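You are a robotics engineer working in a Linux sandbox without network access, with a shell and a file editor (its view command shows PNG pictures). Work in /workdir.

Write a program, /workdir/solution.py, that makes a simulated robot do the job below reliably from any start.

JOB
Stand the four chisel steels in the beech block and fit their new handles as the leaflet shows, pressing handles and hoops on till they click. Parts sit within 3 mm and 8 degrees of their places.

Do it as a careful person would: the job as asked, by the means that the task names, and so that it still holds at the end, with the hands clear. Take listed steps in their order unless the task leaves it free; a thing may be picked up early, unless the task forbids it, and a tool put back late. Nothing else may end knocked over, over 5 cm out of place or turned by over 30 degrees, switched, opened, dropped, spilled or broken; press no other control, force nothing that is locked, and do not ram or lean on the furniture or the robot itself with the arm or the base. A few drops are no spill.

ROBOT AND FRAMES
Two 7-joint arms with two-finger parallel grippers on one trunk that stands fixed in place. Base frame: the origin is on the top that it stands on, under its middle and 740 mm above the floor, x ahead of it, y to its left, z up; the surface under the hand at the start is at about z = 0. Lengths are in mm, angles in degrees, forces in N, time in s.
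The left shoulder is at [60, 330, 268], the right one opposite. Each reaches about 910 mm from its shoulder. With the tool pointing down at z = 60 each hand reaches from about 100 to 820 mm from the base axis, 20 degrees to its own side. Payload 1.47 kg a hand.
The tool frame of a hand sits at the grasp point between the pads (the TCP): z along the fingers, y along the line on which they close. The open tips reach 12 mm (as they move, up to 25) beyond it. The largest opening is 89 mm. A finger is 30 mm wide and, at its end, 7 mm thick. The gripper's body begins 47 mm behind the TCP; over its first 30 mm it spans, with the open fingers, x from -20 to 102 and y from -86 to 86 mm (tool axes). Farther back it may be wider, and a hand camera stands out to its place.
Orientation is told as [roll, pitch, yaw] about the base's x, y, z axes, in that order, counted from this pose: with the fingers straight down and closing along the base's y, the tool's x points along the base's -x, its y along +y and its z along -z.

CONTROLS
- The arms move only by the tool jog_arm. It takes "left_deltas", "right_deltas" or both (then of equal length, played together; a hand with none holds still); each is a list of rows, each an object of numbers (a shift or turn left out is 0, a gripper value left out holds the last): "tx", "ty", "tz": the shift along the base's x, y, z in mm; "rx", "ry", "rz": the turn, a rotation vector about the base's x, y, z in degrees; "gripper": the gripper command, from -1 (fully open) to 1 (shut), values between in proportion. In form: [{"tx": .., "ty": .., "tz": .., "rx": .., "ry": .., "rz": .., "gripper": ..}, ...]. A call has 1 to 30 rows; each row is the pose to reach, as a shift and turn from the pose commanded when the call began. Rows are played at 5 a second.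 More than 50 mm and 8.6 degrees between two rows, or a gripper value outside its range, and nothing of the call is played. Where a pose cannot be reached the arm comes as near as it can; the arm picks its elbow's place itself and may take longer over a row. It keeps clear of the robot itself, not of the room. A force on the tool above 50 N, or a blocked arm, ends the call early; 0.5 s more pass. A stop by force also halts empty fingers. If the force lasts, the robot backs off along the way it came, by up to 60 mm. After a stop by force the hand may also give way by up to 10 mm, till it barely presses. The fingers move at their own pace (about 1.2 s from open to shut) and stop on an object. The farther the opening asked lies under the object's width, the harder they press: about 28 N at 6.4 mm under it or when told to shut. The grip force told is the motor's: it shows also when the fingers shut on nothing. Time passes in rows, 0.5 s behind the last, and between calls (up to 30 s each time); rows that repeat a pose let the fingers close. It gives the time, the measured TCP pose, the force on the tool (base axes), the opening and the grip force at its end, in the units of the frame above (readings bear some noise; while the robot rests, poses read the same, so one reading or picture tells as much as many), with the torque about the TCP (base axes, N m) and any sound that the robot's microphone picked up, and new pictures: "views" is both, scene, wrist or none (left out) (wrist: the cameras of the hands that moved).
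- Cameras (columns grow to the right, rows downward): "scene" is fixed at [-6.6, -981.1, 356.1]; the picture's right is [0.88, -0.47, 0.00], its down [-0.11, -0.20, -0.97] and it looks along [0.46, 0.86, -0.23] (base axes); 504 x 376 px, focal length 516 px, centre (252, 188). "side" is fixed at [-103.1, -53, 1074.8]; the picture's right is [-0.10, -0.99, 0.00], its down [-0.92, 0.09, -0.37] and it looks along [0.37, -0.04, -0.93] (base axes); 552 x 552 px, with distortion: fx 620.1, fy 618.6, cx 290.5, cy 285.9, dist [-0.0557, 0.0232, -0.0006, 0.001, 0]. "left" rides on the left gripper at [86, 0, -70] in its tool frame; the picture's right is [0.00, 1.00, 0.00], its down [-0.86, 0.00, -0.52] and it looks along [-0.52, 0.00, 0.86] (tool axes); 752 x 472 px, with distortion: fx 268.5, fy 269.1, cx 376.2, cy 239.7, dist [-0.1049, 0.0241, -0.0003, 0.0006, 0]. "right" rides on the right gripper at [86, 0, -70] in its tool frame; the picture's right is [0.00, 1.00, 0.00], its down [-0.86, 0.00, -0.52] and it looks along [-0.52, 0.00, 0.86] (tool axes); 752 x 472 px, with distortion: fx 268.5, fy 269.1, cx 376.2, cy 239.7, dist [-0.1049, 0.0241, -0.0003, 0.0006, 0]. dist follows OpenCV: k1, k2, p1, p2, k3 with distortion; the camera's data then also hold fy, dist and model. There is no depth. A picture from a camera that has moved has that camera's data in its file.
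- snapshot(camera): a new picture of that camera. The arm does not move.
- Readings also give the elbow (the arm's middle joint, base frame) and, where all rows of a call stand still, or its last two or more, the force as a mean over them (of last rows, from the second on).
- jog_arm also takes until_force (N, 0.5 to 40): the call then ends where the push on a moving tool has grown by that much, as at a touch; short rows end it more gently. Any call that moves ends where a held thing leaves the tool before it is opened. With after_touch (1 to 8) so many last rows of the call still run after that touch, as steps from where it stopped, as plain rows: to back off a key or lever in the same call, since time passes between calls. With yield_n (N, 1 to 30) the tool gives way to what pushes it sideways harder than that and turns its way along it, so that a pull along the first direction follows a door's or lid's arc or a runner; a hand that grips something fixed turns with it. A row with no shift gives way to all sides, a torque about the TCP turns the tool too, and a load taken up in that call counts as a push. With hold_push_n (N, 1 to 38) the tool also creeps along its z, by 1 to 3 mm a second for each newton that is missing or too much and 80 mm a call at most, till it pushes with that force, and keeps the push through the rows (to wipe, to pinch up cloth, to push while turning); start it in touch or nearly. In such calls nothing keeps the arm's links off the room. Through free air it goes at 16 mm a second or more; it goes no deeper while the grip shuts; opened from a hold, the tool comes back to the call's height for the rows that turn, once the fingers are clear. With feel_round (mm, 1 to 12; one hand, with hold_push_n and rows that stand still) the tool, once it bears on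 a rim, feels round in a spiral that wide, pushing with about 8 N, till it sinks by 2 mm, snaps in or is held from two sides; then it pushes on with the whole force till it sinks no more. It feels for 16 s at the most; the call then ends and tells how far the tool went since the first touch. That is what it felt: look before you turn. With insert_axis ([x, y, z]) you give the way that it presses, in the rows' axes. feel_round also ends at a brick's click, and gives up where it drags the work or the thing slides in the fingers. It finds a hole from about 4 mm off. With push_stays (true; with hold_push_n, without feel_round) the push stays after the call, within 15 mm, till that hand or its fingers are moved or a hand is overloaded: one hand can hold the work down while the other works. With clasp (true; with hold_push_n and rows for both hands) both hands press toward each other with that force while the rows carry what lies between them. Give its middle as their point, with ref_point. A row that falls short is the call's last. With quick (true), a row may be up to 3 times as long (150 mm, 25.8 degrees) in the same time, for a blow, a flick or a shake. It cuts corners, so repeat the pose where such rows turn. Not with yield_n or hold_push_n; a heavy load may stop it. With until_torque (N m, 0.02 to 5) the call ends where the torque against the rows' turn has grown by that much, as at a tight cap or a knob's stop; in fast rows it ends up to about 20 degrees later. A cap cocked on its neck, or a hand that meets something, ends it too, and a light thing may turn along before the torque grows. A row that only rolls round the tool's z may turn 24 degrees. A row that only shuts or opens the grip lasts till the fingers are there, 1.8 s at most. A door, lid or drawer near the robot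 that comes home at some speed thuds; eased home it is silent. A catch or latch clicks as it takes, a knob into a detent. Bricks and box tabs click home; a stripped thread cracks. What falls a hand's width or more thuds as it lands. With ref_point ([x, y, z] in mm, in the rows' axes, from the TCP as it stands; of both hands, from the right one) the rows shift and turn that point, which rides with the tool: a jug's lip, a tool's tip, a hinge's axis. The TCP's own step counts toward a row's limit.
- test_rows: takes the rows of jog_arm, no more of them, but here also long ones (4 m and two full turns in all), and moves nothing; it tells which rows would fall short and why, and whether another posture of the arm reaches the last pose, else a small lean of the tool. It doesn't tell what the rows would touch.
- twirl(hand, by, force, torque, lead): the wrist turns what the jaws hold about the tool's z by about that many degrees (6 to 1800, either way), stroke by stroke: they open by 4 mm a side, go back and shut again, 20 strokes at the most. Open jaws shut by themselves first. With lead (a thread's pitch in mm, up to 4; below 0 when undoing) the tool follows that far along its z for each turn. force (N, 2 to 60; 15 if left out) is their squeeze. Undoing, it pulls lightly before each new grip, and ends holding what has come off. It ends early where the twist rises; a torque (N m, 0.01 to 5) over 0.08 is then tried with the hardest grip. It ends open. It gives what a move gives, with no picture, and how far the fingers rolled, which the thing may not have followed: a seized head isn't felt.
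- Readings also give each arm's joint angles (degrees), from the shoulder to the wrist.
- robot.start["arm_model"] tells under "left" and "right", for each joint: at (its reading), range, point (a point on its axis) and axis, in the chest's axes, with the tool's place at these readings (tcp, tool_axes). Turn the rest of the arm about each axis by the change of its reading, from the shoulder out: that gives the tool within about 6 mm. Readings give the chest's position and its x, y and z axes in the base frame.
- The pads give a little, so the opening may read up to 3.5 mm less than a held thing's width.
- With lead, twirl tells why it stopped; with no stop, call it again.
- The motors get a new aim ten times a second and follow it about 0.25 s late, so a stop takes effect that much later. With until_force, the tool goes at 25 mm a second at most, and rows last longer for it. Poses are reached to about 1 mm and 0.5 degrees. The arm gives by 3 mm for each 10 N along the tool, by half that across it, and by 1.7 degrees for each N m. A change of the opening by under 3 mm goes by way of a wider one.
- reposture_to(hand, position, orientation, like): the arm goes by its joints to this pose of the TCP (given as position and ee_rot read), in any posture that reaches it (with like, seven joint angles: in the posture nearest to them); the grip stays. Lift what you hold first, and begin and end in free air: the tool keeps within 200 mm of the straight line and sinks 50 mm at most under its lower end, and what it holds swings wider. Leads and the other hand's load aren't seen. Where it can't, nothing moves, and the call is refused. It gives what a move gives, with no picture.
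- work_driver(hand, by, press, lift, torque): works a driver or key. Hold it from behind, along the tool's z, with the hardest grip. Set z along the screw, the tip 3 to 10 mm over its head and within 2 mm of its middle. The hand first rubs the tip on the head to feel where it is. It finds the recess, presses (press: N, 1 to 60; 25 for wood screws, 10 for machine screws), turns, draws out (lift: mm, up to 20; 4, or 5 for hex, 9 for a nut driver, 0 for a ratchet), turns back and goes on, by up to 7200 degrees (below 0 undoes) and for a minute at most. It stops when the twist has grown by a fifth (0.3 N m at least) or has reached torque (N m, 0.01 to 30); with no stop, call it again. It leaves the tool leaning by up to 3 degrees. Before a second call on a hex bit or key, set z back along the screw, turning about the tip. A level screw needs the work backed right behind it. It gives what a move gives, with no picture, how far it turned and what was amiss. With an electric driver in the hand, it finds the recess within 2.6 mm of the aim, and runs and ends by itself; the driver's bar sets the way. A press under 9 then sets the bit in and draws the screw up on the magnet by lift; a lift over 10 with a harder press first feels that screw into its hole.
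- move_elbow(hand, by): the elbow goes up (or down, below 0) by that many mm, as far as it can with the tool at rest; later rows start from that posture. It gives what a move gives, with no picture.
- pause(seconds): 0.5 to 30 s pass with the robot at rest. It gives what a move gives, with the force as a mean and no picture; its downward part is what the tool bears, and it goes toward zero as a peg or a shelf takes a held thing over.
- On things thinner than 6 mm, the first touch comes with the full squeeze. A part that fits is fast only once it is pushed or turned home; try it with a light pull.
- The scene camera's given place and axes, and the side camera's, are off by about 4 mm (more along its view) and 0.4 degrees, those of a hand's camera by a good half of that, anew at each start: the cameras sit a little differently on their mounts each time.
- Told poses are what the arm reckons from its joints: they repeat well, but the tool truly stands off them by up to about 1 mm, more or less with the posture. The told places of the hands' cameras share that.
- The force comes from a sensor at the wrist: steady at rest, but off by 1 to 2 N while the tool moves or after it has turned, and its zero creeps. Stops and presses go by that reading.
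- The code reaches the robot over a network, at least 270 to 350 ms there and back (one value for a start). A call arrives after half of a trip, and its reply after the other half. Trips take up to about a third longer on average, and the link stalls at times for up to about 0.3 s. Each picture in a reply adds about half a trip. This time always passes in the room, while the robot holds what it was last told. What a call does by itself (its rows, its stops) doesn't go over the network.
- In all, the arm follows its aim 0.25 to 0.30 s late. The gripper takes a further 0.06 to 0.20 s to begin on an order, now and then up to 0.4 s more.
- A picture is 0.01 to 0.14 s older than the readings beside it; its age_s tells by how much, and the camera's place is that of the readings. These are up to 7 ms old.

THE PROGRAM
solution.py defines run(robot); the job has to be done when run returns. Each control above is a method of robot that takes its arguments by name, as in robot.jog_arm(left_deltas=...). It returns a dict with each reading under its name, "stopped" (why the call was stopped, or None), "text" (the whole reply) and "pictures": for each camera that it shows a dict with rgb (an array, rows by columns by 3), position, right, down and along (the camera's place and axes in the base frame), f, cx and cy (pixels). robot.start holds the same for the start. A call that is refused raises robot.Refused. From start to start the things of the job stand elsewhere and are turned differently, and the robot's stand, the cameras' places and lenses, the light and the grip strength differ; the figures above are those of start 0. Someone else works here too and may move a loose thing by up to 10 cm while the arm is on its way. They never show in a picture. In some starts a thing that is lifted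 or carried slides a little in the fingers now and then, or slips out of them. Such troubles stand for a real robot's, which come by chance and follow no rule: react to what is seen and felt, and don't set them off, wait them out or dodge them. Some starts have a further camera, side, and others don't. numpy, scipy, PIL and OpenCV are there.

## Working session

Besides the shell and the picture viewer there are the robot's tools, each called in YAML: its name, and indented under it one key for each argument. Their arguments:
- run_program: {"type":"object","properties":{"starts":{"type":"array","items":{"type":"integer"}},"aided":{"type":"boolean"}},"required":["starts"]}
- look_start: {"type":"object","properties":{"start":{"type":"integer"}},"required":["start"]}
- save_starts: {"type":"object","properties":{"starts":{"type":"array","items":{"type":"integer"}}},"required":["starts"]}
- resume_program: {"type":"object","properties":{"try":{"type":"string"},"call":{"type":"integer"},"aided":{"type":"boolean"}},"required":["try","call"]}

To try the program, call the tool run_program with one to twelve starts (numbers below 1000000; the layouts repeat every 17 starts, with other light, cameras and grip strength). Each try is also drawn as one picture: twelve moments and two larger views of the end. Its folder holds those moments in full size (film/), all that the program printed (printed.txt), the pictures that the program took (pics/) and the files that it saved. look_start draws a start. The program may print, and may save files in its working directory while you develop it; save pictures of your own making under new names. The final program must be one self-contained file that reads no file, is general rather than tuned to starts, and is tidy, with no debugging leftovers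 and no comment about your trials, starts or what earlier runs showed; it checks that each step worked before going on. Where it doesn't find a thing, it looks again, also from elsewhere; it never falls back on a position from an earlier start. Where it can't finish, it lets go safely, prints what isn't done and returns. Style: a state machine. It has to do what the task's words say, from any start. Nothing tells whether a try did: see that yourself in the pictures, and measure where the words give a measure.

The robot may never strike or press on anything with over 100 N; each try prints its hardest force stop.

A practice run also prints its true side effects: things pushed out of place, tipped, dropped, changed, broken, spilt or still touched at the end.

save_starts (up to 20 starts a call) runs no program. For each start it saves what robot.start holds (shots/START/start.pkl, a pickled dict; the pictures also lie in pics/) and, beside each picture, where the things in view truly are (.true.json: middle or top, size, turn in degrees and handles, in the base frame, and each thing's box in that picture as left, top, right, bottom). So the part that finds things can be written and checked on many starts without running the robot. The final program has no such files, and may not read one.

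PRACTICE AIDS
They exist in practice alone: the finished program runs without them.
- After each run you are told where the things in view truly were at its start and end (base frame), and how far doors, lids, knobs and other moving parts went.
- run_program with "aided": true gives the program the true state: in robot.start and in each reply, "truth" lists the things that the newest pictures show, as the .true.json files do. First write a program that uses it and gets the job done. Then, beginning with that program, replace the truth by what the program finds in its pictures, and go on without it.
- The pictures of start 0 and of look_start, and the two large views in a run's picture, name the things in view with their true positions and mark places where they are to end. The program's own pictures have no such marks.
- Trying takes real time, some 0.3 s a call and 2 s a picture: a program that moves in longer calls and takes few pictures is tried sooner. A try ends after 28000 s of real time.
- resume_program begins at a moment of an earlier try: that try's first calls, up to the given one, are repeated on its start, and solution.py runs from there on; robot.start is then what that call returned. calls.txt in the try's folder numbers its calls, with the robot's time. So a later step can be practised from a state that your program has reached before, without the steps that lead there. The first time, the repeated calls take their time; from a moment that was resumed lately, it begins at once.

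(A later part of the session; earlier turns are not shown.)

```bash
cd /workdir; ls -la . src dev runs | head -120; wc -l src/*.py; cat dev/build.sh; cat solution.py
```

```text
.:
total 128
drwxr-xr-x  9 agent agent  4096 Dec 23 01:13 .
drwxr-xr-x 22 root  root   4096 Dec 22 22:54 ..
drwxr-xr-x  2 agent agent  4096 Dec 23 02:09 __pycache__
drwxr-xr-x  3 agent agent  4096 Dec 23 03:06 dev
-rw-r--r--  1 agent agent 88045 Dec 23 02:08 main.py
drwxr-xr-x  2 agent agent  4096 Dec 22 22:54 pics
drwxr-xr-x 33 agent agent  4096 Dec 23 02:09 runs
drwxr-xr-x 36 agent agent  4096 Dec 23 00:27 shots
-rw-r--r--  1 agent agent   175 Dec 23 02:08 solution.py
drwxr-xr-x  2 agent agent  4096 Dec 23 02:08 src
drwxr-xr-x  3 agent agent  4096 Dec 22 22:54 start0

dev:
total 248
drwxr-xr-x 3 agent agent 4096 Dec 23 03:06 .
drwxr-xr-x 9 agent agent 4096 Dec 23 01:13 ..
drwxr-xr-x 2 agent agent 4096 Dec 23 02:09 __pycache__
-rw-r--r-- 1 agent agent 3073 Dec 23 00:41 base.py
-rwxr-xr-x 1 agent agent   54 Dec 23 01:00 build.sh
-rw-r--r-- 1 agent agent  481 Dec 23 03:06 dbg.py
-rw-r--r-- 1 agent agent 3704 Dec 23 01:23 dims.py
-rw-r--r-- 1 agent agent 4549 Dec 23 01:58 found34.pkl
-rw-r--r-- 1 agent agent 4549 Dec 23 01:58 found35.pkl
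-rw-r--r-- 1 agent agent 4549 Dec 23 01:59 found36.pkl
-rw-r--r-- 1 agent agent 4549 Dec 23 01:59 found37.pkl
-rw-r--r-- 1 agent agent 4549 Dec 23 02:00 found38.pkl
-rw-r--r-- 1 agent agent 4549 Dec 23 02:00 found39.pkl
-rw-r--r-- 1 agent agent 4549 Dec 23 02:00 found40.pkl
-rw-r--r-- 1 agent agent 4549 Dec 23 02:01 found41.pkl
-rw-r--r-- 1 agent agent 4549 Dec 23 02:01 found42.pkl
-rw-r--r-- 1 agent agent 4549 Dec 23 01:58 found43.pkl
-rw-r--r-- 1 agent agent 4549 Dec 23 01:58 found44.pkl
-rw-r--r-- 1 agent agent 4549 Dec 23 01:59 found45.pkl
-rw-r--r-- 1 agent agent 4549 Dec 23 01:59 found46.pkl
-rw-r--r-- 1 agent agent 4549 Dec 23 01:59 found47.pkl
-rw-r--r-- 1 agent agent 4549 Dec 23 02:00 found48.pkl
-rw-r--r-- 1 agent agent 4549 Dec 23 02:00 found49.pkl
-rw-r--r-- 1 agent agent 4549 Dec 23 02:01 found50.pkl
-rw-r--r-- 1 agent agent 1072 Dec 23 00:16 geo.py
-rw-r--r-- 1 agent agent 4801 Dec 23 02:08 hooks.py
-rw-r--r-- 1 agent agent  673 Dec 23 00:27 ls_truth.py
-rw-r--r-- 1 agent agent  625 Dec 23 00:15 mont.py
-rw-r--r-- 1 agent agent 4113 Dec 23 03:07 off.py
-rw-r--r-- 1 agent agent 1256 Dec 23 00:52 rect.py
-rw-r--r-- 1 agent agent  354 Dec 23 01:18 t_b2.py
-rw-r--r-- 1 agent agent  852 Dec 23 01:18 t_block.py
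-rw-r--r-- 1 agent agent 1446 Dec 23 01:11 t_cov.py
-rw-r--r-- 1 agent agent 1083 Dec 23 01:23 t_d2.py
-rw-r--r-- 1 agent agent 2028 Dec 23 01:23 t_d3.py
-rw-r--r-- 1 agent agent 1008 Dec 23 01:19 t_dim1.py
-rw-r--r-- 1 agent agent 1421 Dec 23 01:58 t_find.py
-rw-r--r-- 1 agent agent 1057 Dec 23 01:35 t_find2.py
-rw-r--r-- 1 agent agent  926 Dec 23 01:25 t_gate.py
-rw-r--r-- 1 agent agent  451 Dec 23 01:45 t_miss.py
-rw-r--r-- 1 agent agent 1794 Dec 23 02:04 t_plan.py
-rw-r--r-- 1 agent agent 1023 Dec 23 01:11 t_route.py
-rw-r--r-- 1 agent agent  839 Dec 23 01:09 truth.py

runs:
total 132
drwxr-xr-x 33 agent agent 4096 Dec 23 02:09 .
drwxr-xr-x  9 agent agent 4096 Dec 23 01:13 ..
drwxr-xr-x  3 agent agent 4096 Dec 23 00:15 002_start2
drwxr-xr-x  4 agent agent 4096 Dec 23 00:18 003_start0
drwxr-xr-x  4 agent agent 4096 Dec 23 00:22 004_start2
drwxr-xr-x  4 agent agent 4096 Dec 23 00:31 006_start4
drwxr-xr-x  4 agent agent 4096 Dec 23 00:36 007_start4
drwxr-xr-x  4 agent agent 4096 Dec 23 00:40 008_start4
drwxr-xr-x  3 agent agent 4096 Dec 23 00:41 009_start4
drwxr-xr-x  4 agent agent 4096 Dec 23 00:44 010_start10
drwxr-xr-x  4 agent agent 4096 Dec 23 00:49 011_start17
drwxr-xr-x  4 agent agent 4096 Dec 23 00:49 011_start18
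drwxr-xr-x  4 agent agent 4096 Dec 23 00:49 011_start19
drwxr-xr-x  4 agent agent 4096 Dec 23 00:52 012_start19
drwxr-xr-x  4 agent agent 4096 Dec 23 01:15 013_start34
drwxr-xr-x  4 agent agent 4096 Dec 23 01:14 013_start35
drwxr-xr-x  4 agent agent 4096 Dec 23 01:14 013_start36
drwxr-xr-x  4 agent agent 4096 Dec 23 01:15 013_start37
drwxr-xr-x  4 agent agent 4096 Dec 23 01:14 013_start38
drwxr-xr-x  4 agent agent 4096 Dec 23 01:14 013_start39
drwxr-xr-x  4 agent agent 4096 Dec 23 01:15 013_start40
drwxr-xr-x  4 agent agent 4096 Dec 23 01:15 013_start41
drwxr-xr-x  4 agent agent 4096 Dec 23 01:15 013_start42
drwxr-xr-x  4 agent agent 4096 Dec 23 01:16 014_start43
drwxr-xr-x  4 agent agent 4096 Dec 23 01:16 014_start44
drwxr-xr-x  4 agent agent 4096 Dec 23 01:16 014_start45
drwxr-xr-x  4 agent agent 4096 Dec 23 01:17 014_start46
drwxr-xr-x  4 agent agent 4096 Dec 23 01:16 014_start47
drwxr-xr-x  4 agent agent 4096 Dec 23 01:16 014_start48
drwxr-xr-x  4 agent agent 4096 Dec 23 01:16 014_start49
drwxr-xr-x  4 agent agent 4096 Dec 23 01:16 014_start50
drwxr-xr-x  5 agent agent 4096 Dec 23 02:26 015_start1
drwxr-xr-x  5 agent agent 4096 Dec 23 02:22 015_start4

src:
total 116
drwxr-xr-x 2 agent agent  4096 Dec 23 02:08 .
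drwxr-xr-x 9 agent agent  4096 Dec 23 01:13 ..
-rw-r--r-- 1 agent agent  2635 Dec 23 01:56 a_head.py
-rw-r--r-- 1 agent agent  6730 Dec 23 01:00 b_shapes.py
-rw-r--r-- 1 agent agent  5810 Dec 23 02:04 c_dims.py
-rw-r--r-- 1 agent agent 12663 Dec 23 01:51 d_view.py
-rw-r--r-- 1 agent agent  6009 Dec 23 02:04 e_arm.py
-rw-r--r-- 1 agent agent 16758 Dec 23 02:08 f_bench.py
-rw-r--r-- 1 agent agent  6688 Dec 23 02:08 g_mover.py
-rw-r--r-- 1 agent agent 14298 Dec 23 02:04 h_plan.py
-rw-r--r-- 1 agent agent 16454 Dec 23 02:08 i_job.py
   91 src/a_head.py
  134 src/b_shapes.py
  121 src/c_dims.py
  238 src/d_view.py
  114 src/e_arm.py
  318 src/f_bench.py
  129 src/g_mover.py
  244 src/h_plan.py
  346 src/i_job.py
 1735 total
#!/bin/bash
cd /workdir; cat src/[a-z]_*.py > main.py
import sys; sys.path.insert(0,'/workdir'); sys.path.insert(0,'/workdir/dev')
import main, hooks
def run(robot):
    S,log,done=hooks.install(main)
    main.run(robot); done()
```

```bash
cd /workdir; cat src/a_head.py src/b_shapes.py src/c_dims.py
```

```text
"""Stand four chisel steels in the beech block and fit their ferrules, handles and hoops.

Things are found by matching edge models to the pictures of the two wrist cameras.
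Grasps and paths are planned over a height map of the bench, and a state machine
(class Job) moves one part at a time.  Lengths are in mm, angles in degrees.
"""
import collections
import functools
import itertools

import cv2
import numpy as np
from scipy.spatial.transform import Rotation

# ---------------------------------------------------------------- poses

UP = np.array([0.0, 0.0, 1.0])
POINTING_DOWN = np.diag([-1.0, 1.0, -1.0, 1.0])


def shift(x=0.0, y=0.0, z=0.0):
    """Translations as 4x4 poses; the arguments may be arrays."""
    offset = np.stack(np.broadcast_arrays(x, y, z), -1)
    poses = np.tile(np.eye(4), offset.shape[:-1] + (1, 1))
    poses[..., :3, 3] = offset
    return poses


def turn(x=0.0, y=0.0, z=0.0):
    """Turns by a rotation vector as 4x4 poses; the arguments may be arrays."""
    vector = np.stack(np.broadcast_arrays(x, y, z), -1)
    poses = np.tile(np.eye(4), vector.shape[:-1] + (1, 1))
    matrices = Rotation.from_rotvec(vector.reshape(-1, 3), degrees=True).as_matrix()
    poses[..., :3, :3] = matrices.reshape(vector.shape[:-1] + (3, 3))
    return poses


def rotation_vector(poses):
    matrices = poses[..., :3, :3]
    vectors = Rotation.from_matrix(matrices.reshape(-1, 3, 3)).as_rotvec(degrees=True)
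    return vectors.reshape(matrices.shape[:-1])


def inverse(poses):
    return np.linalg.inv(poses)


def rotated(poses, vectors):
    return vectors @ np.swapaxes(poses[..., :3, :3], -1, -2)


def placed(poses, points):
    return rotated(poses, points) + poses[..., None, :3, 3]


def origin(poses):
    return poses[..., :3, 3]


def length(vectors):
    return np.sqrt(np.einsum("...i,...i", vectors, vectors))


def heading(vectors):
    return np.degrees(np.arctan2(vectors[..., 1], vectors[..., 0]))


def lean(poses):
    """Angle between a pose's z axis and the vertical."""
    return np.degrees(np.arccos(np.clip(poses[..., 2, 2], -1, 1)))


def wrapped(angle):
    return (angle + 180) % 360 - 180


def grid(*axes):
    """All combinations of the given values, one a row."""
    return np.array(list(itertools.product(*axes)), float)


def spaced(low, high, step):
    return np.linspace(low, high, int(np.ceil(abs(high - low) / step)) + 1)


def box_points(xs, ys, zs, step):
    """Points on the faces of a box."""
    points = grid(*(spaced(*span, step) for span in (xs, ys, zs)))
    on_face = (points == points.min(0)) | (points == points.max(0))
    return points[on_face.any(1)]


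# ---------------------------------------------------------------- shapes

class Turned:
    """Edges of a body of revolution about z: its rims and its outline.

    profile: (radius, height) corners, running up the outside and down the inside.
    rims: {index of a corner: how plainly its rim shows}.
    """

    def __init__(self, profile, rims, step):
        self.profile = np.array(profile, float)
        rows = []
        for index, weight in rims.items():
            radius, height = self.profile[index]
            count = 2 * max(4, round(np.pi * radius / step))
            rows += [(radius, height, 0, 2 * np.pi * (k + 0.5) / count, 0,
                      weight * 2 * np.pi * radius / count) for k in range(count)]
        for (r0, h0), (r1, h1) in zip(self.profile, self.profile[1:]):
            if h1 - h0 > 1.5:
                count = max(1, round((h1 - h0) / step))
                rows += [(r0 + (r1 - r0) * t, h0 + (h1 - h0) * t, (r1 - r0) / (h1 - h0), 0, side,
                          (h1 - h0) / count)
                         for t in (np.arange(count) + 0.5) / count for side in (-1, 1)]
        self.radius, self.height, self.slope, self.angle, self.side, self.weight = np.array(rows).T
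        self.shows = self._visibility()

    def _locate(self, off_axis, above):
        cosine = (self.radius + self.slope * above) / np.maximum(off_axis, 1e-6)
        angle = np.where(self.side == 0, self.angle, self.side * np.arccos(np.clip(cosine, -1, 1)))
        return angle, (self.side == 0) | (np.abs(cosine) < 0.95)

    def _visibility(self):
        """Whether the body hides each sample, for lines of sight 0, 3, .. 180 degrees off z."""
        size = self.profile.max() + 15
        solid = np.zeros((int(10 * size) + 40,) * 2, np.uint8)
        cv2.fillPoly(solid, [np.round(10 * self.profile + 20).astype(np.int32)], 1)
        solid[:, :20] = solid[:, 20:21]
        solid = cv2.erode(solid, np.ones((5, 5), np.uint8))
        reach = np.geomspace(0.5, size, 90)[:, None]
        table = []
        for polar in np.radians(np.arange(0, 181, 3)):
            angle, _ = self._locate(1e4 * np.sin(polar), 1e4 * np.cos(polar))
            radius = np.hypot(self.radius * np.cos(angle) + reach * np.sin(polar),
                              self.radius * np.sin(angle))
            cells = 10 * np.array([self.height + reach * np.cos(polar), radius]) + 20
            table.append(~solid[tuple(np.clip(cells, 0, len(solid) - 1).astype(int))].any(0))
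        return np.array(table)

    def edges(self, eyes):
        off_axis, above = length(eyes[:, :2])[:, None], eyes[:, 2:] - self.height
        angle, exists = self._locate(off_axis, above)
        polar = np.degrees(np.arctan2(np.abs(off_axis - self.radius * np.cos(angle)), above))
        shows = exists & self.shows[np.round(polar / 3).astype(int), np.arange(len(self.radius))]
        angle = angle + np.radians(heading(eyes))[:, None]
        cos, sin, one = np.cos(angle), np.sin(angle), np.ones_like(angle)
        points = np.stack([self.radius * cos, self.radius * sin, self.height * one], -1)
        along = np.where(self.side[:, None] == 0, np.stack([-sin, cos, 0 * one], -1),
                         np.stack([self.slope * cos, self.slope * sin, one], -1))
        return points, along * (self.weight * shows)[..., None]

    def surface(self):
        rings = []
        for low, high in zip(self.profile, np.roll(self.profile, -1, 0)):
            for t in spaced(0, 1, 2 / max(length(high - low), 2))[:-1]:
                radius, height = low + t * (high - low)
                angle = np.linspace(0, 2 * np.pi, 4 * int(radius) + 4, endpoint=False)
                rings.append(np.c_[radius * np.cos(angle), radius * np.sin(angle), 0 * angle + height])
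        return np.vstack(rings)


class Faceted:
    """Edges of a convex solid given by two matching polygons, its lower and its upper face.

    creases: how plainly an edge between two visible faces shows.
    """

    def __init__(self, lower, upper, step, creases=1.0):
        self.lower, self.upper = np.array(lower, float), np.array(upper, float)
        self.creases = creases
        centre = (self.lower + self.upper).mean(0) / 2

        def outward(a, b, c):
            normal = np.cross(b - a, c - a)
            return normal * np.sign(normal @ (a - centre))

        count = len(self.lower)
        sides = [outward(self.lower[k], self.lower[(k + 1) % count], self.upper[k]) for k in range(count)]
        lines = [(self.lower[k], self.upper[k], sides[k - 1], sides[k]) for k in range(count)]
        for face in (self.lower, self.upper):
            lines += [(face[k], face[(k + 1) % count], outward(*face[:3]), sides[k]) for k in range(count)]
        rows = []
        for a, b, first, second in lines:
            count = round(length(b - a) / step)
            rows += [(a + (b - a) * (k + 0.5) / count, (b - a) / count, first, second) for k in range(count)]
        self.points, self.along, self.first, self.second = np.swapaxes(rows, 0, 1)

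    def edges(self, eyes):
        sight = eyes[:, None] - self.points
        facing = sum(((sight * normal).sum(-1) > 0).astype(int) for normal in (self.first, self.second))
        weight = np.array([0.0, 1.0, self.creases])[facing]
        return np.broadcast_to(self.points, sight.shape), self.along * weight[..., None]

    def surface(self):
        points = []
        for face in (self.lower, self.upper):
            middle = face.mean(0)
            for a, b in zip(face, np.roll(face, -1, 0)):
                rim = a + np.outer(spaced(0, 1, 1.4 / length(b - a)), b - a)
                steps = spaced(0, 1, 1.4 / length(np.cross(middle - a, b - a)) * length(b - a))
                points.append((rim + steps[:, None, None] * (middle - rim)).reshape(-1, 3))
        return np.vstack(points)


def box(xs, ys, zs, step):
    corners = [(xs[0], ys[0]), (xs[1], ys[0]), (xs[1], ys[1]), (xs[0], ys[1])]
    return Faceted(*([(x, y, z) for x, y in corners] for z in zs), step)


class Shape:
    """A rigid thing made of pieces, each lifted along z by some amount."""

    def __init__(self, *pieces):
        self.pieces = [piece if isinstance(piece, tuple) else (piece, 0.0) for piece in pieces]

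    def edges(self, eyes):
        """Edge points and their weighted directions, seen from eyes given in the shape's frame."""
        parts = [piece.edges(eyes - lift * UP) for piece, lift in self.pieces]
        points = [part[0] + lift * UP for part, (_, lift) in zip(parts, self.pieces)]
        return np.concatenate(points, 1), np.concatenate([part[1] for part in parts], 1)

    def surface(self):
        return np.vstack([piece.surface() + lift * UP for piece, lift in self.pieces])


BOARD_TOP, BLOCK_TOP, SLOT_FOOT, RACK_TOP, RACK_FOOT = 12.0, 70.0, 28.0, 54.0, 16.0
BLADE_WIDTHS = (10, 16, 22, 30)
SLOT_Y = (117, 39, -39, -117)
RACK_SLOTS = ((135, 235), (55, 315), (135, 315), (55, 235))


def slot(y, width):
    return box((-3, 3), (y - width / 2 - 0.6, y + width / 2 + 0.6), (BLOCK_TOP - 1.1, BLOCK_TOP - 1), 3)


BLOCK = Shape(box((-32, 32), (-148, 148), (18, BLOCK_TOP), 8), box((-47.5, 47.5), (-157.5, 157.5), (12, 18), 12),
              *map(slot, SLOT_Y, BLADE_WIDTHS))
BOARD = Shape(box((-120, 180), (-390, 390), (0, BOARD_TOP), 14),
              box((41, 69), (205, 345), (BOARD_TOP, RACK_TOP), 8),
              box((121, 149), (205, 345), (BOARD_TOP, RACK_TOP), 8))

HANDLE_BODY = Turned([(0, 0), (9.4, 0), (9.4, 14.4), (11.9, 14.4), (13.9, 23.5), (12.7, 32), (14.4, 46),
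                      (15.3, 57), (15.8, 68), (15.3, 85), (13.6, 100), (11.2, 100), (11.2, 112),
                      (9.8, 114.5), (0, 114.5)], {1: 1, 3: 0.5, 10: 1, 13: 1}, 4)
HOOP_BODY = Turned([(12.8, 0), (13.8, 0), (13.8, 10), (12.7, 12.6), (11.5, 12.6), (11.5, 1.5)],
                   {1: 1, 3: 0.7, 4: 1, 5: 0.5}, 3.5)
FERRULE_BODY = Turned([(3.9, 0), (11.5, 0), (11.5, 16), (10, 16), (10, 1.5), (3.9, 1.5)],
                      {1: 1, 2: 1, 3: 1, 4: 0.4, 5: 1}, 3)
SHANK = Turned([(0, 104), (4.5, 104), (9.4, 108.7), (9.4, 112), (3.3, 112), (3.3, 141.5), (1.3, 144),
                (0, 144)], {2: 0.7, 3: 1, 5: 0.5}, 3)


def blade(width):
    outline = [(-width / 2, 0), (width / 2, 0), (width / 2, 91), (4.5, 104), (-4.5, 104), (-width / 2, 91)]
    return Faceted([(-2.5, y, z or 11) for y, z in outline], [(2.5, y, z) for y, z in outline], 4, creases=0.3)


class Kind:
    """A sort of part: its shape, how it rests, where it is held and where it belongs.

    lying: (lean, height of its middle) when it lies on a level surface.
    warmth: the range in which the log of its red over its blue lies.
    holds: (from height, to height, width, whether round) of the stretches that the pads may bear on.
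    seat: the height of its foot over the steel's foot when it is fitted.
    entry: how far above its seat it first meets what it goes on or in.
    """

    def __init__(self, name, shape, lying, warmth, holds, seat, entry, size=None):
        self.name, self.shape, self.lying, self.warmth = name, shape, lying, warmth
        self.holds, self.seat, self.entry, self.size = holds, seat, entry, size
        self.is_steel = size is not None
        self.points = shape.surface()
        self.height = self.points[:, 2].max()
        self.radius = length(self.points[:, :2]).max()
        self.is_ring = self.height < 20

    def has_warmth(self, warmth):
        return (self.warmth[0] < warmth) & (warmth < self.warmth[1])

    def rest_poses(self, floors):
        """Ways to lie and ways to stand with the middle over the origin, on one level or across two."""
        tilt, middle = self.lying
        ways = [(tilt, floor + middle) for floor in floors]
        if len(floors) > 1:
            ways += [(40, floors[0] + 14)] if self.is_ring else [(90, floors[0] + middle + 6)]
        rows = [(spin, *way) for way in ways for spin in np.arange(0, 360, 30 if self.is_ring else 7.5)]
        rows += [(0, 0, floor + self.height / 2) for floor in floors if not self.is_steel]
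        spin, tilt, height = np.transpose(rows)
        return shift(z=height) @ turn(z=spin) @ turn(y=tilt) @ shift(z=-self.height / 2)


STEELS = [Kind(f"{width} mm steel", Shape(blade(width), SHANK), (86, 7), (-9, 0.2),
               [(115, 141, 6.6, True), (55, 90, width, False)], 0, BLOCK_TOP - SLOT_FOOT, size)
          for size, width in enumerate(BLADE_WIDTHS)]
FERRULE = Kind("ferrule", Shape(FERRULE_BODY), (90, 11.5), (0.2, 9), [(0, 16, 23, True)], 112, 32)
HANDLE = Kind("handle", Shape(HANDLE_BODY), (88, 15), (0.03, 9), [(60, 80, 31.6, True)], 114, 30)
HOOP = Kind("hoop", Shape(HOOP_BODY), (90, 13.8), (-9, 0.2), [(0, 10, 27.6, True)], 214, 14.5)


def build(size):
    """The kinds of part that make up one chisel, in the leaflet's order."""
    return [STEELS[size], FERRULE, HANDLE, HOOP]


class Part:
    """One loose or fitted part, with its pose as last seen and how well it was seen."""

    def __init__(self, kind, pose, score=0.0):
        self.kind, self.pose, self.score = kind, pose, score
        self.size = kind.size
        self.colour = np.zeros(3)
        self.fitted, self.failures = False, 0

    @property
    def middle(self):
        return placed(self.pose, self.kind.height / 2 * UP[None])[0]

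    @property
    def points(self):
        return placed(self.pose, self.kind.points)

    @property
    def upright(self):
        return lean(self.pose) < 8

    def meets(self, other):
        """Whether the two would take up the same room."""
        if length(self.middle - other.middle) > (self.kind.height + other.kind.height) / 2 + 15:
            return False
        local = placed(inverse(other.pose), self.points[::5])
        inside = (length(local[:, :2]) < other.kind.radius - 2) & (local[:, 2] > 0) & (local[:, 2] < other.kind.height)
        return inside.mean() > 0.12 or length(self.middle - other.middle) < 12

    def look_alikes(self):
        """This pose, and those most easily mistaken for it."""
        if self.kind.is_steel:
            return self.pose @ turn(z=[0] if self.upright else [0, 180, 45, -45, 135, -135])
        half = self.kind.height / 2
        return self.pose @ shift(z=half) @ turn(y=[0, 180]) @ shift(z=-half)

    def read_colour(self, views):
        """Note its median log colour in the pictures that show it."""
        points = self.points[::7]
        levels = [LOG_LEVELS[sample(view.rgb, view.project(points[view.sees(points)]))] for view in views]
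        self.colour = np.median(np.vstack(levels), axis=0)
```

```bash
cd /workdir; cat src/d_view.py src/e_arm.py
```

```text
# ---------------------------------------------------------------- pictures

LOG_LEVELS = np.log(np.arange(256) + 25).astype(np.float32)
PLAIN_EDGE = 0.05


def fingertip(width):
    """How far the fingertips reach beyond the TCP at this opening."""
    return np.sqrt(55 ** 2 - (width / 2 - 9) ** 2) - 29.5


def finger_boxes(width):
    """Boxes (x, y, z spans) round the pad, the knuckle and the link of the finger on the +y side."""
    half, tip = width / 2, fingertip(width)
    return [((-15, 15), (half, half + 8), (tip - 14, tip)),
            ((-15, 15), (half, half + 12), (tip - 42, tip - 14)),
            ((-16, 16), (half, half + 20), (tip - 52, tip - 42)),
            ((-18, 18), (half, half + 33), (tip - 70, tip - 52)),
            ((-19, 19), (half, max(half + 42, 56)), (-77, min(tip - 62, -42)))]


def sample(image, spots):
    """Bilinear lookup at any array of pixel positions."""
    flat = np.ascontiguousarray(spots, np.float32).reshape(-1, 2)
    padded = np.zeros((len(flat) // 256 + 1, 256, 2), np.float32)
    padded.reshape(-1, 2)[:len(flat)] = flat
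    values = cv2.remap(image, padded, None, cv2.INTER_LINEAR)
    return values.reshape((-1,) + image.shape[2:])[:len(flat)].reshape(spots.shape[:-1] + image.shape[2:])


def doubled(normals):
    """Directions as unit vectors at twice their angle, so that opposite ones agree."""
    across, down = normals[..., 0], normals[..., 1]
    return np.stack([across ** 2 - down ** 2, 2 * across * down], -1)


def balanced(normals, weights):
    """Weights that keep an outline's commonest direction from outvoting the others."""
    directions, total = doubled(normals), weights.sum(-1, keepdims=True) + 1e-9
    common = (weights[..., None] * directions).sum(-2) / total
    weights = weights * (1 - 0.9 * (directions * common[..., None, :]).sum(-1))
    return weights * total / (weights.sum(-1, keepdims=True) + 1e-9)


class View:
    """A wrist picture, with the camera's pose and a mask of what the gripper leaves free."""

    def __init__(self, picture, arm):
        self.rgb, self.arm, self.tool = np.asarray(picture["rgb"], np.uint8), arm, arm.tool
        left, _, right = np.linalg.svd(np.array([picture[key] for key in ("right", "down", "along")]).T)
        self.told = shift(*picture["position"])
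        self.told[:3, :3] = left @ right
        self.focal = np.array([picture["f"], picture.get("fy", picture["f"])])
        self.centre = np.array([picture["cx"], picture["cy"]])
        self.distortion = np.array(picture.get("dist", np.zeros(5)))
        self.width = arm.width
        self.mask_gripper()
        self.unexplained = np.ones(self.free.shape, np.uint8)

    @property
    def camera(self):
        return self.told @ self.arm.mount

    @property
    def eye(self):
        return origin(self.camera)

    def project(self, points):
        camera = self.camera
        x, y, depth = camera[:3, :3].T @ points.reshape(-1, 3).T - (origin(camera) @ camera[:3, :3])[:, None]
        depth = np.maximum(depth, np.sqrt(x * x + y * y) / 2.3 + 1e-6)
        x, y = x / depth, y / depth
        k1, k2, p1, p2, k3 = self.distortion
        r2 = x * x + y * y
        scale = 1 + r2 * (k1 + r2 * (k2 + r2 * k3))
        bent = (x * scale + 2 * p1 * x * y + p2 * (r2 + 2 * x * x),
                y * scale + 2 * p2 * x * y + p1 * (r2 + 2 * y * y))
        pixels = np.array(bent) * self.focal[:, None] + self.centre[:, None]
        return pixels.T.reshape(points.shape[:-1] + (2,))

    def scale(self, pose):
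        """Pixels to the millimetre at a pose."""
        return self.focal[0] / max(length(origin(pose) - self.eye), 80)

    def sees(self, points):
        return sample(self.free, self.project(points)) > 200

    def mask_gripper(self):
        self.free = np.zeros(self.rgb.shape[:2], np.uint8)
        self.free[3:-3, 3:-3] = 255
        boxes = finger_boxes(self.width) + [((-38, 40), (0, 55), (-62, -50))]
        for spans, side in itertools.product(boxes, (1, -1)):
            self.mask(placed(self.tool, grid(*spans) * (1, side, 1)))

    def mask(self, points):
        """Leave out what lies behind a convex thing."""
        outline = cv2.convexHull(np.round(self.project(points)).astype(np.int32))
        cv2.fillConvexPoly(self.free, outline, 0)
        cv2.polylines(self.free, [outline], True, 0, 4)

    def edge_field(self, blur):
        """Edge direction (as a doubled angle) times edge strength (0 to 1), spread by some pixels."""
        image = cv2.GaussianBlur(LOG_LEVELS[self.rgb], (0, 0), 0.8)
        du = cv2.Scharr(image, cv2.CV_32F, 1, 0, scale=1 / 32)
        dv = cv2.Scharr(image, cv2.CV_32F, 0, 1, scale=1 / 32)
        tensor = np.dstack([(du * du - dv * dv).mean(2), 2 * (du * dv).mean(2)])
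        tensor /= (du * du + dv * dv).mean(2)[..., None] + (0.5 * PLAIN_EDGE) ** 2
        return cv2.GaussianBlur(tensor * ((self.free > 0) & (self.unexplained > 0))[..., None], (0, 0), blur)

    def explain(self, shape, pose, hidden):
        """Keep the edges of a known thing from counting toward any other."""
        points, pixels, normals, weights = (item[0] for item in self.outline(shape, pose[None]))
        half = normals[:, ::-1] * (1, -1) * weights[:, None] / 2
        strokes = np.stack([pixels - half, pixels + half], 1)[(weights > 0) & ~hidden(points, self.eye)]
        cv2.polylines(self.unexplained, list(np.round(strokes).astype(np.int32)), False, 0, 3)

    def outline(self, shape, poses):
        """Edge points of a shape at several poses: places, pixels, pixel normals, pixel lengths."""
        points, along = shape.edges(placed(inverse(poses), self.eye[None])[:, 0])
        shown = length(along).any(0)
        points, along = placed(poses, points[:, shown]), rotated(poses, along[:, shown])
        pixels = self.project(points)
        along = (self.project(points + 0.1 * along) - pixels) * 10
        weights = length(along)
        normals = along[..., ::-1] * (1, -1) / np.maximum(weights, 1e-9)[..., None]
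        return points, pixels, normals, weights * (sample(self.free, pixels) > 200)

    def find_edges(self, pixels, normals, reach):
        """Mean offset along each normal to the edges within reach, and how plain they are."""
        offsets = np.arange(-reach - 2, reach + 2.1, 0.5)
        across = np.array([-1.5, 0, 1.5])[:, None, None, None] * (normals[:, None, ::-1] * (1, -1))
        spots = pixels[:, None] + offsets[:, None] * normals[:, None] + across
        levels = sample(self.rgb, spots).astype(np.float32)
        mean = levels.mean(0)
        slope = (mean[:, 3:] + mean[:, 2:-1] - mean[:, 1:-2] - mean[:, :-3]) / 2
        skew = (levels[2] - levels[0])[:, 1:-2] / 6 + (levels[2] - levels[0])[:, 2:-1] / 6
        strength = length(slope)
        contrast = strength / length(mean[:, 1:-2] + 25)
        plain = contrast ** 2 / (contrast ** 2 + (0.6 * PLAIN_EDGE) ** 2)
        plain *= (strength ** 2 / (strength ** 2 + length(skew) ** 2 + 1e-6)) ** 4
        before, here, after = strength[:, :-2], strength[:, 1:-1], strength[:, 2:]
        peak = (here >= before) & (here > after)
        offsets = offsets[2:-3] + 0.25 + 0.25 * (before - after) / np.minimum(before + after - 2 * here, -1e-6)
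        offsets, plain = np.where(peak, offsets, 0), peak * plain[:, 1:-1]
        merit = plain * np.exp(-2 * (offsets / reach) ** 2) + 1e-9
        share = merit / merit.sum(1, keepdims=True)
        return (share * offsets).sum(1), (share * plain).sum(1)

    def measure(self, shape, pose, reach, hidden=None):
        """Compare a shape with the picture.

        Gives the edge points, how their offsets answer to a shift, the offsets, how far these
        can be trusted, how plain the edges are, and the pixel length that each point stands for.
        """
        points, pixels, normals, weights = (item[0] for item in self.outline(shape, pose[None]))
        keep = weights > 0.2
        if hidden and keep.any():
            keep[keep] = ~hidden(points[keep], self.eye)
        if not keep.any():
            return [np.zeros((0, 3))] * 2 + [np.zeros(0)] * 4
        points, pixels, normals, weights = points[keep], pixels[keep], normals[keep], weights[keep]
        moved = self.project(points[:, None] + 0.1 * np.eye(3)) - pixels[:, None]
        answer = 10 * (moved * normals[:, None]).sum(-1)
        offsets, plain = self.find_edges(pixels, normals, reach)
        unexplained = sample(self.unexplained, pixels + offsets[:, None] * normals)
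        plain, weights = plain * unexplained, balanced(normals, weights) * (0.4 + 0.6 * unexplained)
        trust = plain * np.minimum(weights / 4, 2) / (1 + (offsets / (0.4 * reach)) ** 2) ** 2
        return points, answer, offsets, trust, plain, weights


def motion_rows(frame, points, answer):
    """How edge offsets answer to a shift (mm) and a turn (degrees) given in a frame."""
    axes = frame[:3, :3]
    return np.c_[answer @ axes, np.radians(np.cross(points - origin(frame), answer)) @ axes]


def nudged(frame, motion):
    return frame @ shift(*motion[:3]) @ turn(*motion[3:]) @ inverse(frame)


def refine(shape, pose, views, frame, spread, hidden=None, reach=6.0):
    """Fit a shape to the pictures' edges; gives its pose and a score from 0 to 1.

    spread: how far it may shift along and turn about the axes of frame (standard deviations).
    reach: how far from its outline edges are looked for at first.
    """
    motion, stiffness, fitted = np.zeros(6), np.diag(1 / np.square(spread, dtype=float)), pose
    for reach in np.geomspace(reach, 1, 12):
        found = [view.measure(shape, fitted, max(2, round(reach * view.scale(frame))), hidden) for view in views]
        points, answer, offsets, trust, plain, weights = (np.concatenate(item) for item in zip(*found))
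        rows = motion_rows(frame @ shift(*motion[:3]), points, answer)
        weighted = rows.T * trust
        motion += np.linalg.solve(weighted @ rows + stiffness, weighted @ offsets - stiffness @ motion)
        fitted = nudged(frame, motion) @ pose
    return fitted, (weights * plain * np.exp(-(offsets / 1.3) ** 2)).sum() / (weights.sum() + 30)


def match(view, field, shape, poses, offsets):
    """How well a shape fits a picture's edge field at some poses, each moved by level offsets."""
    points, pixels, normals, weights = view.outline(shape, poses)
    slopes = [view.project(points + step) - pixels for step in np.eye(3)[:2]]
    terms = np.stack([pixels] + slopes, 1).reshape(len(poses), 3, -1).astype(np.float32)
    wanted = doubled(normals) * balanced(normals, weights)[..., None]
    wanted = np.float32(wanted / (weights.sum(1)[:, None, None] + 20)).reshape(len(poses), -1, 1)
    if not terms.size:
        return np.zeros((len(poses), len(offsets)))
    moves = np.float32(np.c_[np.ones(len(offsets)), offsets])
    return np.array([cv2.remap(field, (moves @ term).reshape(len(offsets), -1, 2), None, cv2.INTER_NEAREST)
                     .reshape(len(offsets), -1) @ direction for term, direction in zip(terms, wanted)])[..., 0]


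def calibrate(views, shapes, poses, hidden, reach):
    """Fit level things and the cameras' seats to many pictures at once; gives the things' poses."""
    arms = list(dict.fromkeys(view.arm for view in views))
    spread = np.r_[np.tile([30, 30, 0.3, 0.03, 0.03, 5], len(shapes)), np.tile([3, 3, 3, 0.4, 0.4, 0.4], len(arms))]
    motion = np.concatenate([np.zeros(6 * len(shapes))]
                            + [np.r_[origin(arm.mount), rotation_vector(arm.mount)] for arm in arms])
    stiffness, fitted = np.diag(spread ** -2.0), list(poses)
    for reach in np.repeat(np.arange(reach, 1, -1), 2):
        normal, pull = stiffness.copy(), -stiffness @ motion
        for view, (index, shape) in itertools.product(views, enumerate(shapes)):
            points, answer, offsets, trust, _, _ = view.measure(shape, fitted[index], reach, hidden)
            rows = np.zeros((len(points), len(shapes) + len(arms), 6))
            rows[:, index] = motion_rows(fitted[index], points, answer)
            rows[:, len(shapes) + arms.index(view.arm)] = -motion_rows(view.camera, points, answer)
            rows = rows.reshape(len(points), len(spread))
            weighted = rows.T * trust
            normal += weighted @ rows
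            pull += weighted @ offsets
        motion += np.linalg.solve(normal, pull)
        changes = [shift(*step[:3]) @ turn(*step[3:]) for step in motion.reshape(-1, 6)]
        fitted = [pose @ change for pose, change in zip(poses, changes)]
        for arm, change in zip(arms, changes[len(shapes):]):
            arm.mount = change
    for view in views:
        view.mask_gripper()
    return fitted

# ---------------------------------------------------------------- arms

class Setback(Exception):
    """A step did not go as planned."""


def ball(radius):
    """Points on the lower half of a sphere."""
    rings = [rotated(turn(z=spaced(0, 360, 45)[:-1]) @ turn(y=polar), UP) for polar in (90, 135)]
    return radius * np.vstack(rings + [-UP])


@functools.cache
def hand_points(width):
    """Points (tool frame) on the pads, on the knuckles and on the body of the hand."""
    boxes = finger_boxes(width)
    pads = np.vstack([box_points(*spans, 5) for spans in boxes[:2]])
    knuckles = np.vstack([box_points(*spans, 11) for spans in boxes[2:]])
    body = np.vstack([box_points((-21, 38), (-58, 58), (-77, -47), 15),
                      box_points((-38, 40), (-55, 55), (-150, -77), 16),
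                      box_points((38, 104), (-24, 24), (-105, -55), 14),
                      box_points((38, 80), (-15, 15), (-150, -105), 16)])
    return np.vstack([pads, pads * (1, -1, 1)]), np.vstack([knuckles, knuckles * (1, -1, 1)]), body


class Arm:
    """One arm: its latest readings, its kinematics and how its camera truly sits."""

    def __init__(self, name, start):
        self.name, self.side = name, 1 if name == "left" else -1
        model = start["arm_model"][name]
        chest = shift(*start["chest position"])
        chest[:3, :3] = np.transpose(start["chest axes"])
        self.pivots = placed(chest, np.array(model["point"]))
        self.axes = rotated(chest, np.array(model["axis"]))
        self.axes /= length(self.axes)[:, None]
        self.twists = np.zeros((7, 4, 4))
        self.twists[:, :3, :3] = np.cross(np.eye(3), self.axes[:, None])
        self.twists[:, :3, 3] = np.cross(self.pivots, self.axes)
        self.modelled_at = np.array(model["at"])
        self.limits = np.array(model["range"]).T + [[3], [-3]]
        self.limits[0, 3] = 42
        self.shoulder = self.pivots[0]
        self.mount = np.eye(4)
        self.load = np.zeros((0, 3))
        self.read(start)
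        self.modelled_tool = self.tool

    def read(self, reply):
        self.tool = shift(*reply[self.name + "_position"])
        self.tool[:3, :3] = Rotation.from_euler("xyz", reply[self.name + "_ee_rot"], degrees=True).as_matrix()
        self.tool = self.tool @ POINTING_DOWN
        self.joints = np.array(reply[self.name + "_joint angles"])
        self.width = reply[self.name + "_gripper_width"]

    def forward(self, joints):
        """Tool poses, joint pivots and joint axes for rows of joint angles."""
        angles = np.radians(joints - self.modelled_at)[..., None, None]
        links = np.eye(4) + np.sin(angles) * self.twists + (1 - np.cos(angles)) * (self.twists @ self.twists)
        for k in range(1, 7):
            links[:, k] = links[:, k - 1] @ links[:, k]
        pivots = placed(links, self.pivots[:, None])[:, :, 0]
        return links[:, 6] @ self.modelled_tool, pivots, rotated(links, self.axes[:, None])[:, :, 0]

    def polar(self, tools, last_joint=0.0):
        """Bearing and distance from the shoulder, height, lean (2) and spin of tool poses."""
        offset = origin(tools) - self.shoulder
        bearing = heading(offset)
        local = turn(z=-bearing) @ tools @ POINTING_DOWN
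        swing = np.cross(UP, local[..., :3, 2])
        swing *= (lean(local) / np.maximum(length(swing), 1e-9))[..., None]
        spin = heading((turn(-swing[..., 0], -swing[..., 1]) @ local)[..., :3, 0])
        natural = self.side * (last_joint + 180)
        return np.stack([bearing, length(offset[..., :2]), origin(tools)[..., 2],
                         swing[..., 0], swing[..., 1], natural + wrapped(spin - natural)], -1)

    def tools_at(self, polar):
        bearing, distance, height, swing_x, swing_y, spin = polar.T
        return (shift(*self.shoulder[:2]) @ turn(z=bearing) @ shift(distance, 0, height)
                @ turn(swing_x, swing_y) @ turn(z=spin) @ POINTING_DOWN)

    def postures(self, tools, last_joint=0.0):
        """Joint angles for tool poses, and their strain: 0 when easy, infinite when out of reach."""
        polar = self.polar(tools, last_joint)
        joints = np.tile([0.0, -20, 0, 120, 0, 70, 0], (len(tools), 1))
        joints[:, 0], joints[:, 6] = -self.side * polar[:, 0], self.side * polar[:, 5] - 180
        mobility = np.array([1, 1, 0.3, 1, 1, 1, 1])
        free = np.ones(joints.shape)
        for _ in range(22):
            reached, pivots, axes = self.forward(joints)
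            error = np.c_[(origin(tools) - origin(reached)) / 300,
                          np.radians(rotation_vector(tools @ inverse(reached)))]
            jacobian = np.concatenate([np.cross(axes, origin(reached)[:, None] - pivots) / 300, axes], 2)
            weighted = jacobian * (mobility * free)[..., None]
            pull = np.linalg.solve(np.swapaxes(jacobian, 1, 2) @ weighted + 2e-3 * np.eye(6), error[..., None])
            step = np.degrees(weighted @ pull)[..., 0]
            wanted = joints + step / np.maximum(1, np.abs(step).max(1, keepdims=True) / 25)
            joints = np.clip(wanted, *self.limits)
            free = np.where(wanted == joints, 1, 0.01)
        margin = np.minimum(joints - self.limits[0], self.limits[1] - joints)
        strain = (np.maximum(0, 1 - margin / 22) ** 2).sum(1) * 3 + (joints[:, 2] / 70) ** 2
        strain += 2 * np.maximum(0, 1 - np.abs(joints[:, 5]) / 25)
        return joints, np.where(length(error) < 0.01, strain, np.inf)

    def link_points(self, joints):
        """Points under the forearm and the wrist."""
        tools, pivots, axes = self.forward(joints)
        elbow, wrist, back = pivots[:, 3], pivots[:, 5], -tools[:, :3, 2]
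        centres = [elbow + t * (wrist - elbow) for t in (0.25, 0.45, 0.65, 0.85)]
        centres += [wrist + 30 * axes[:, 5], wrist - 30 * axes[:, 5]]
        centres += [origin(tools) + distance * back for distance in (185, 247)]
        return (np.stack(centres, 1)[:, :, None] + ball(52)).reshape(len(joints), -1, 3)
```

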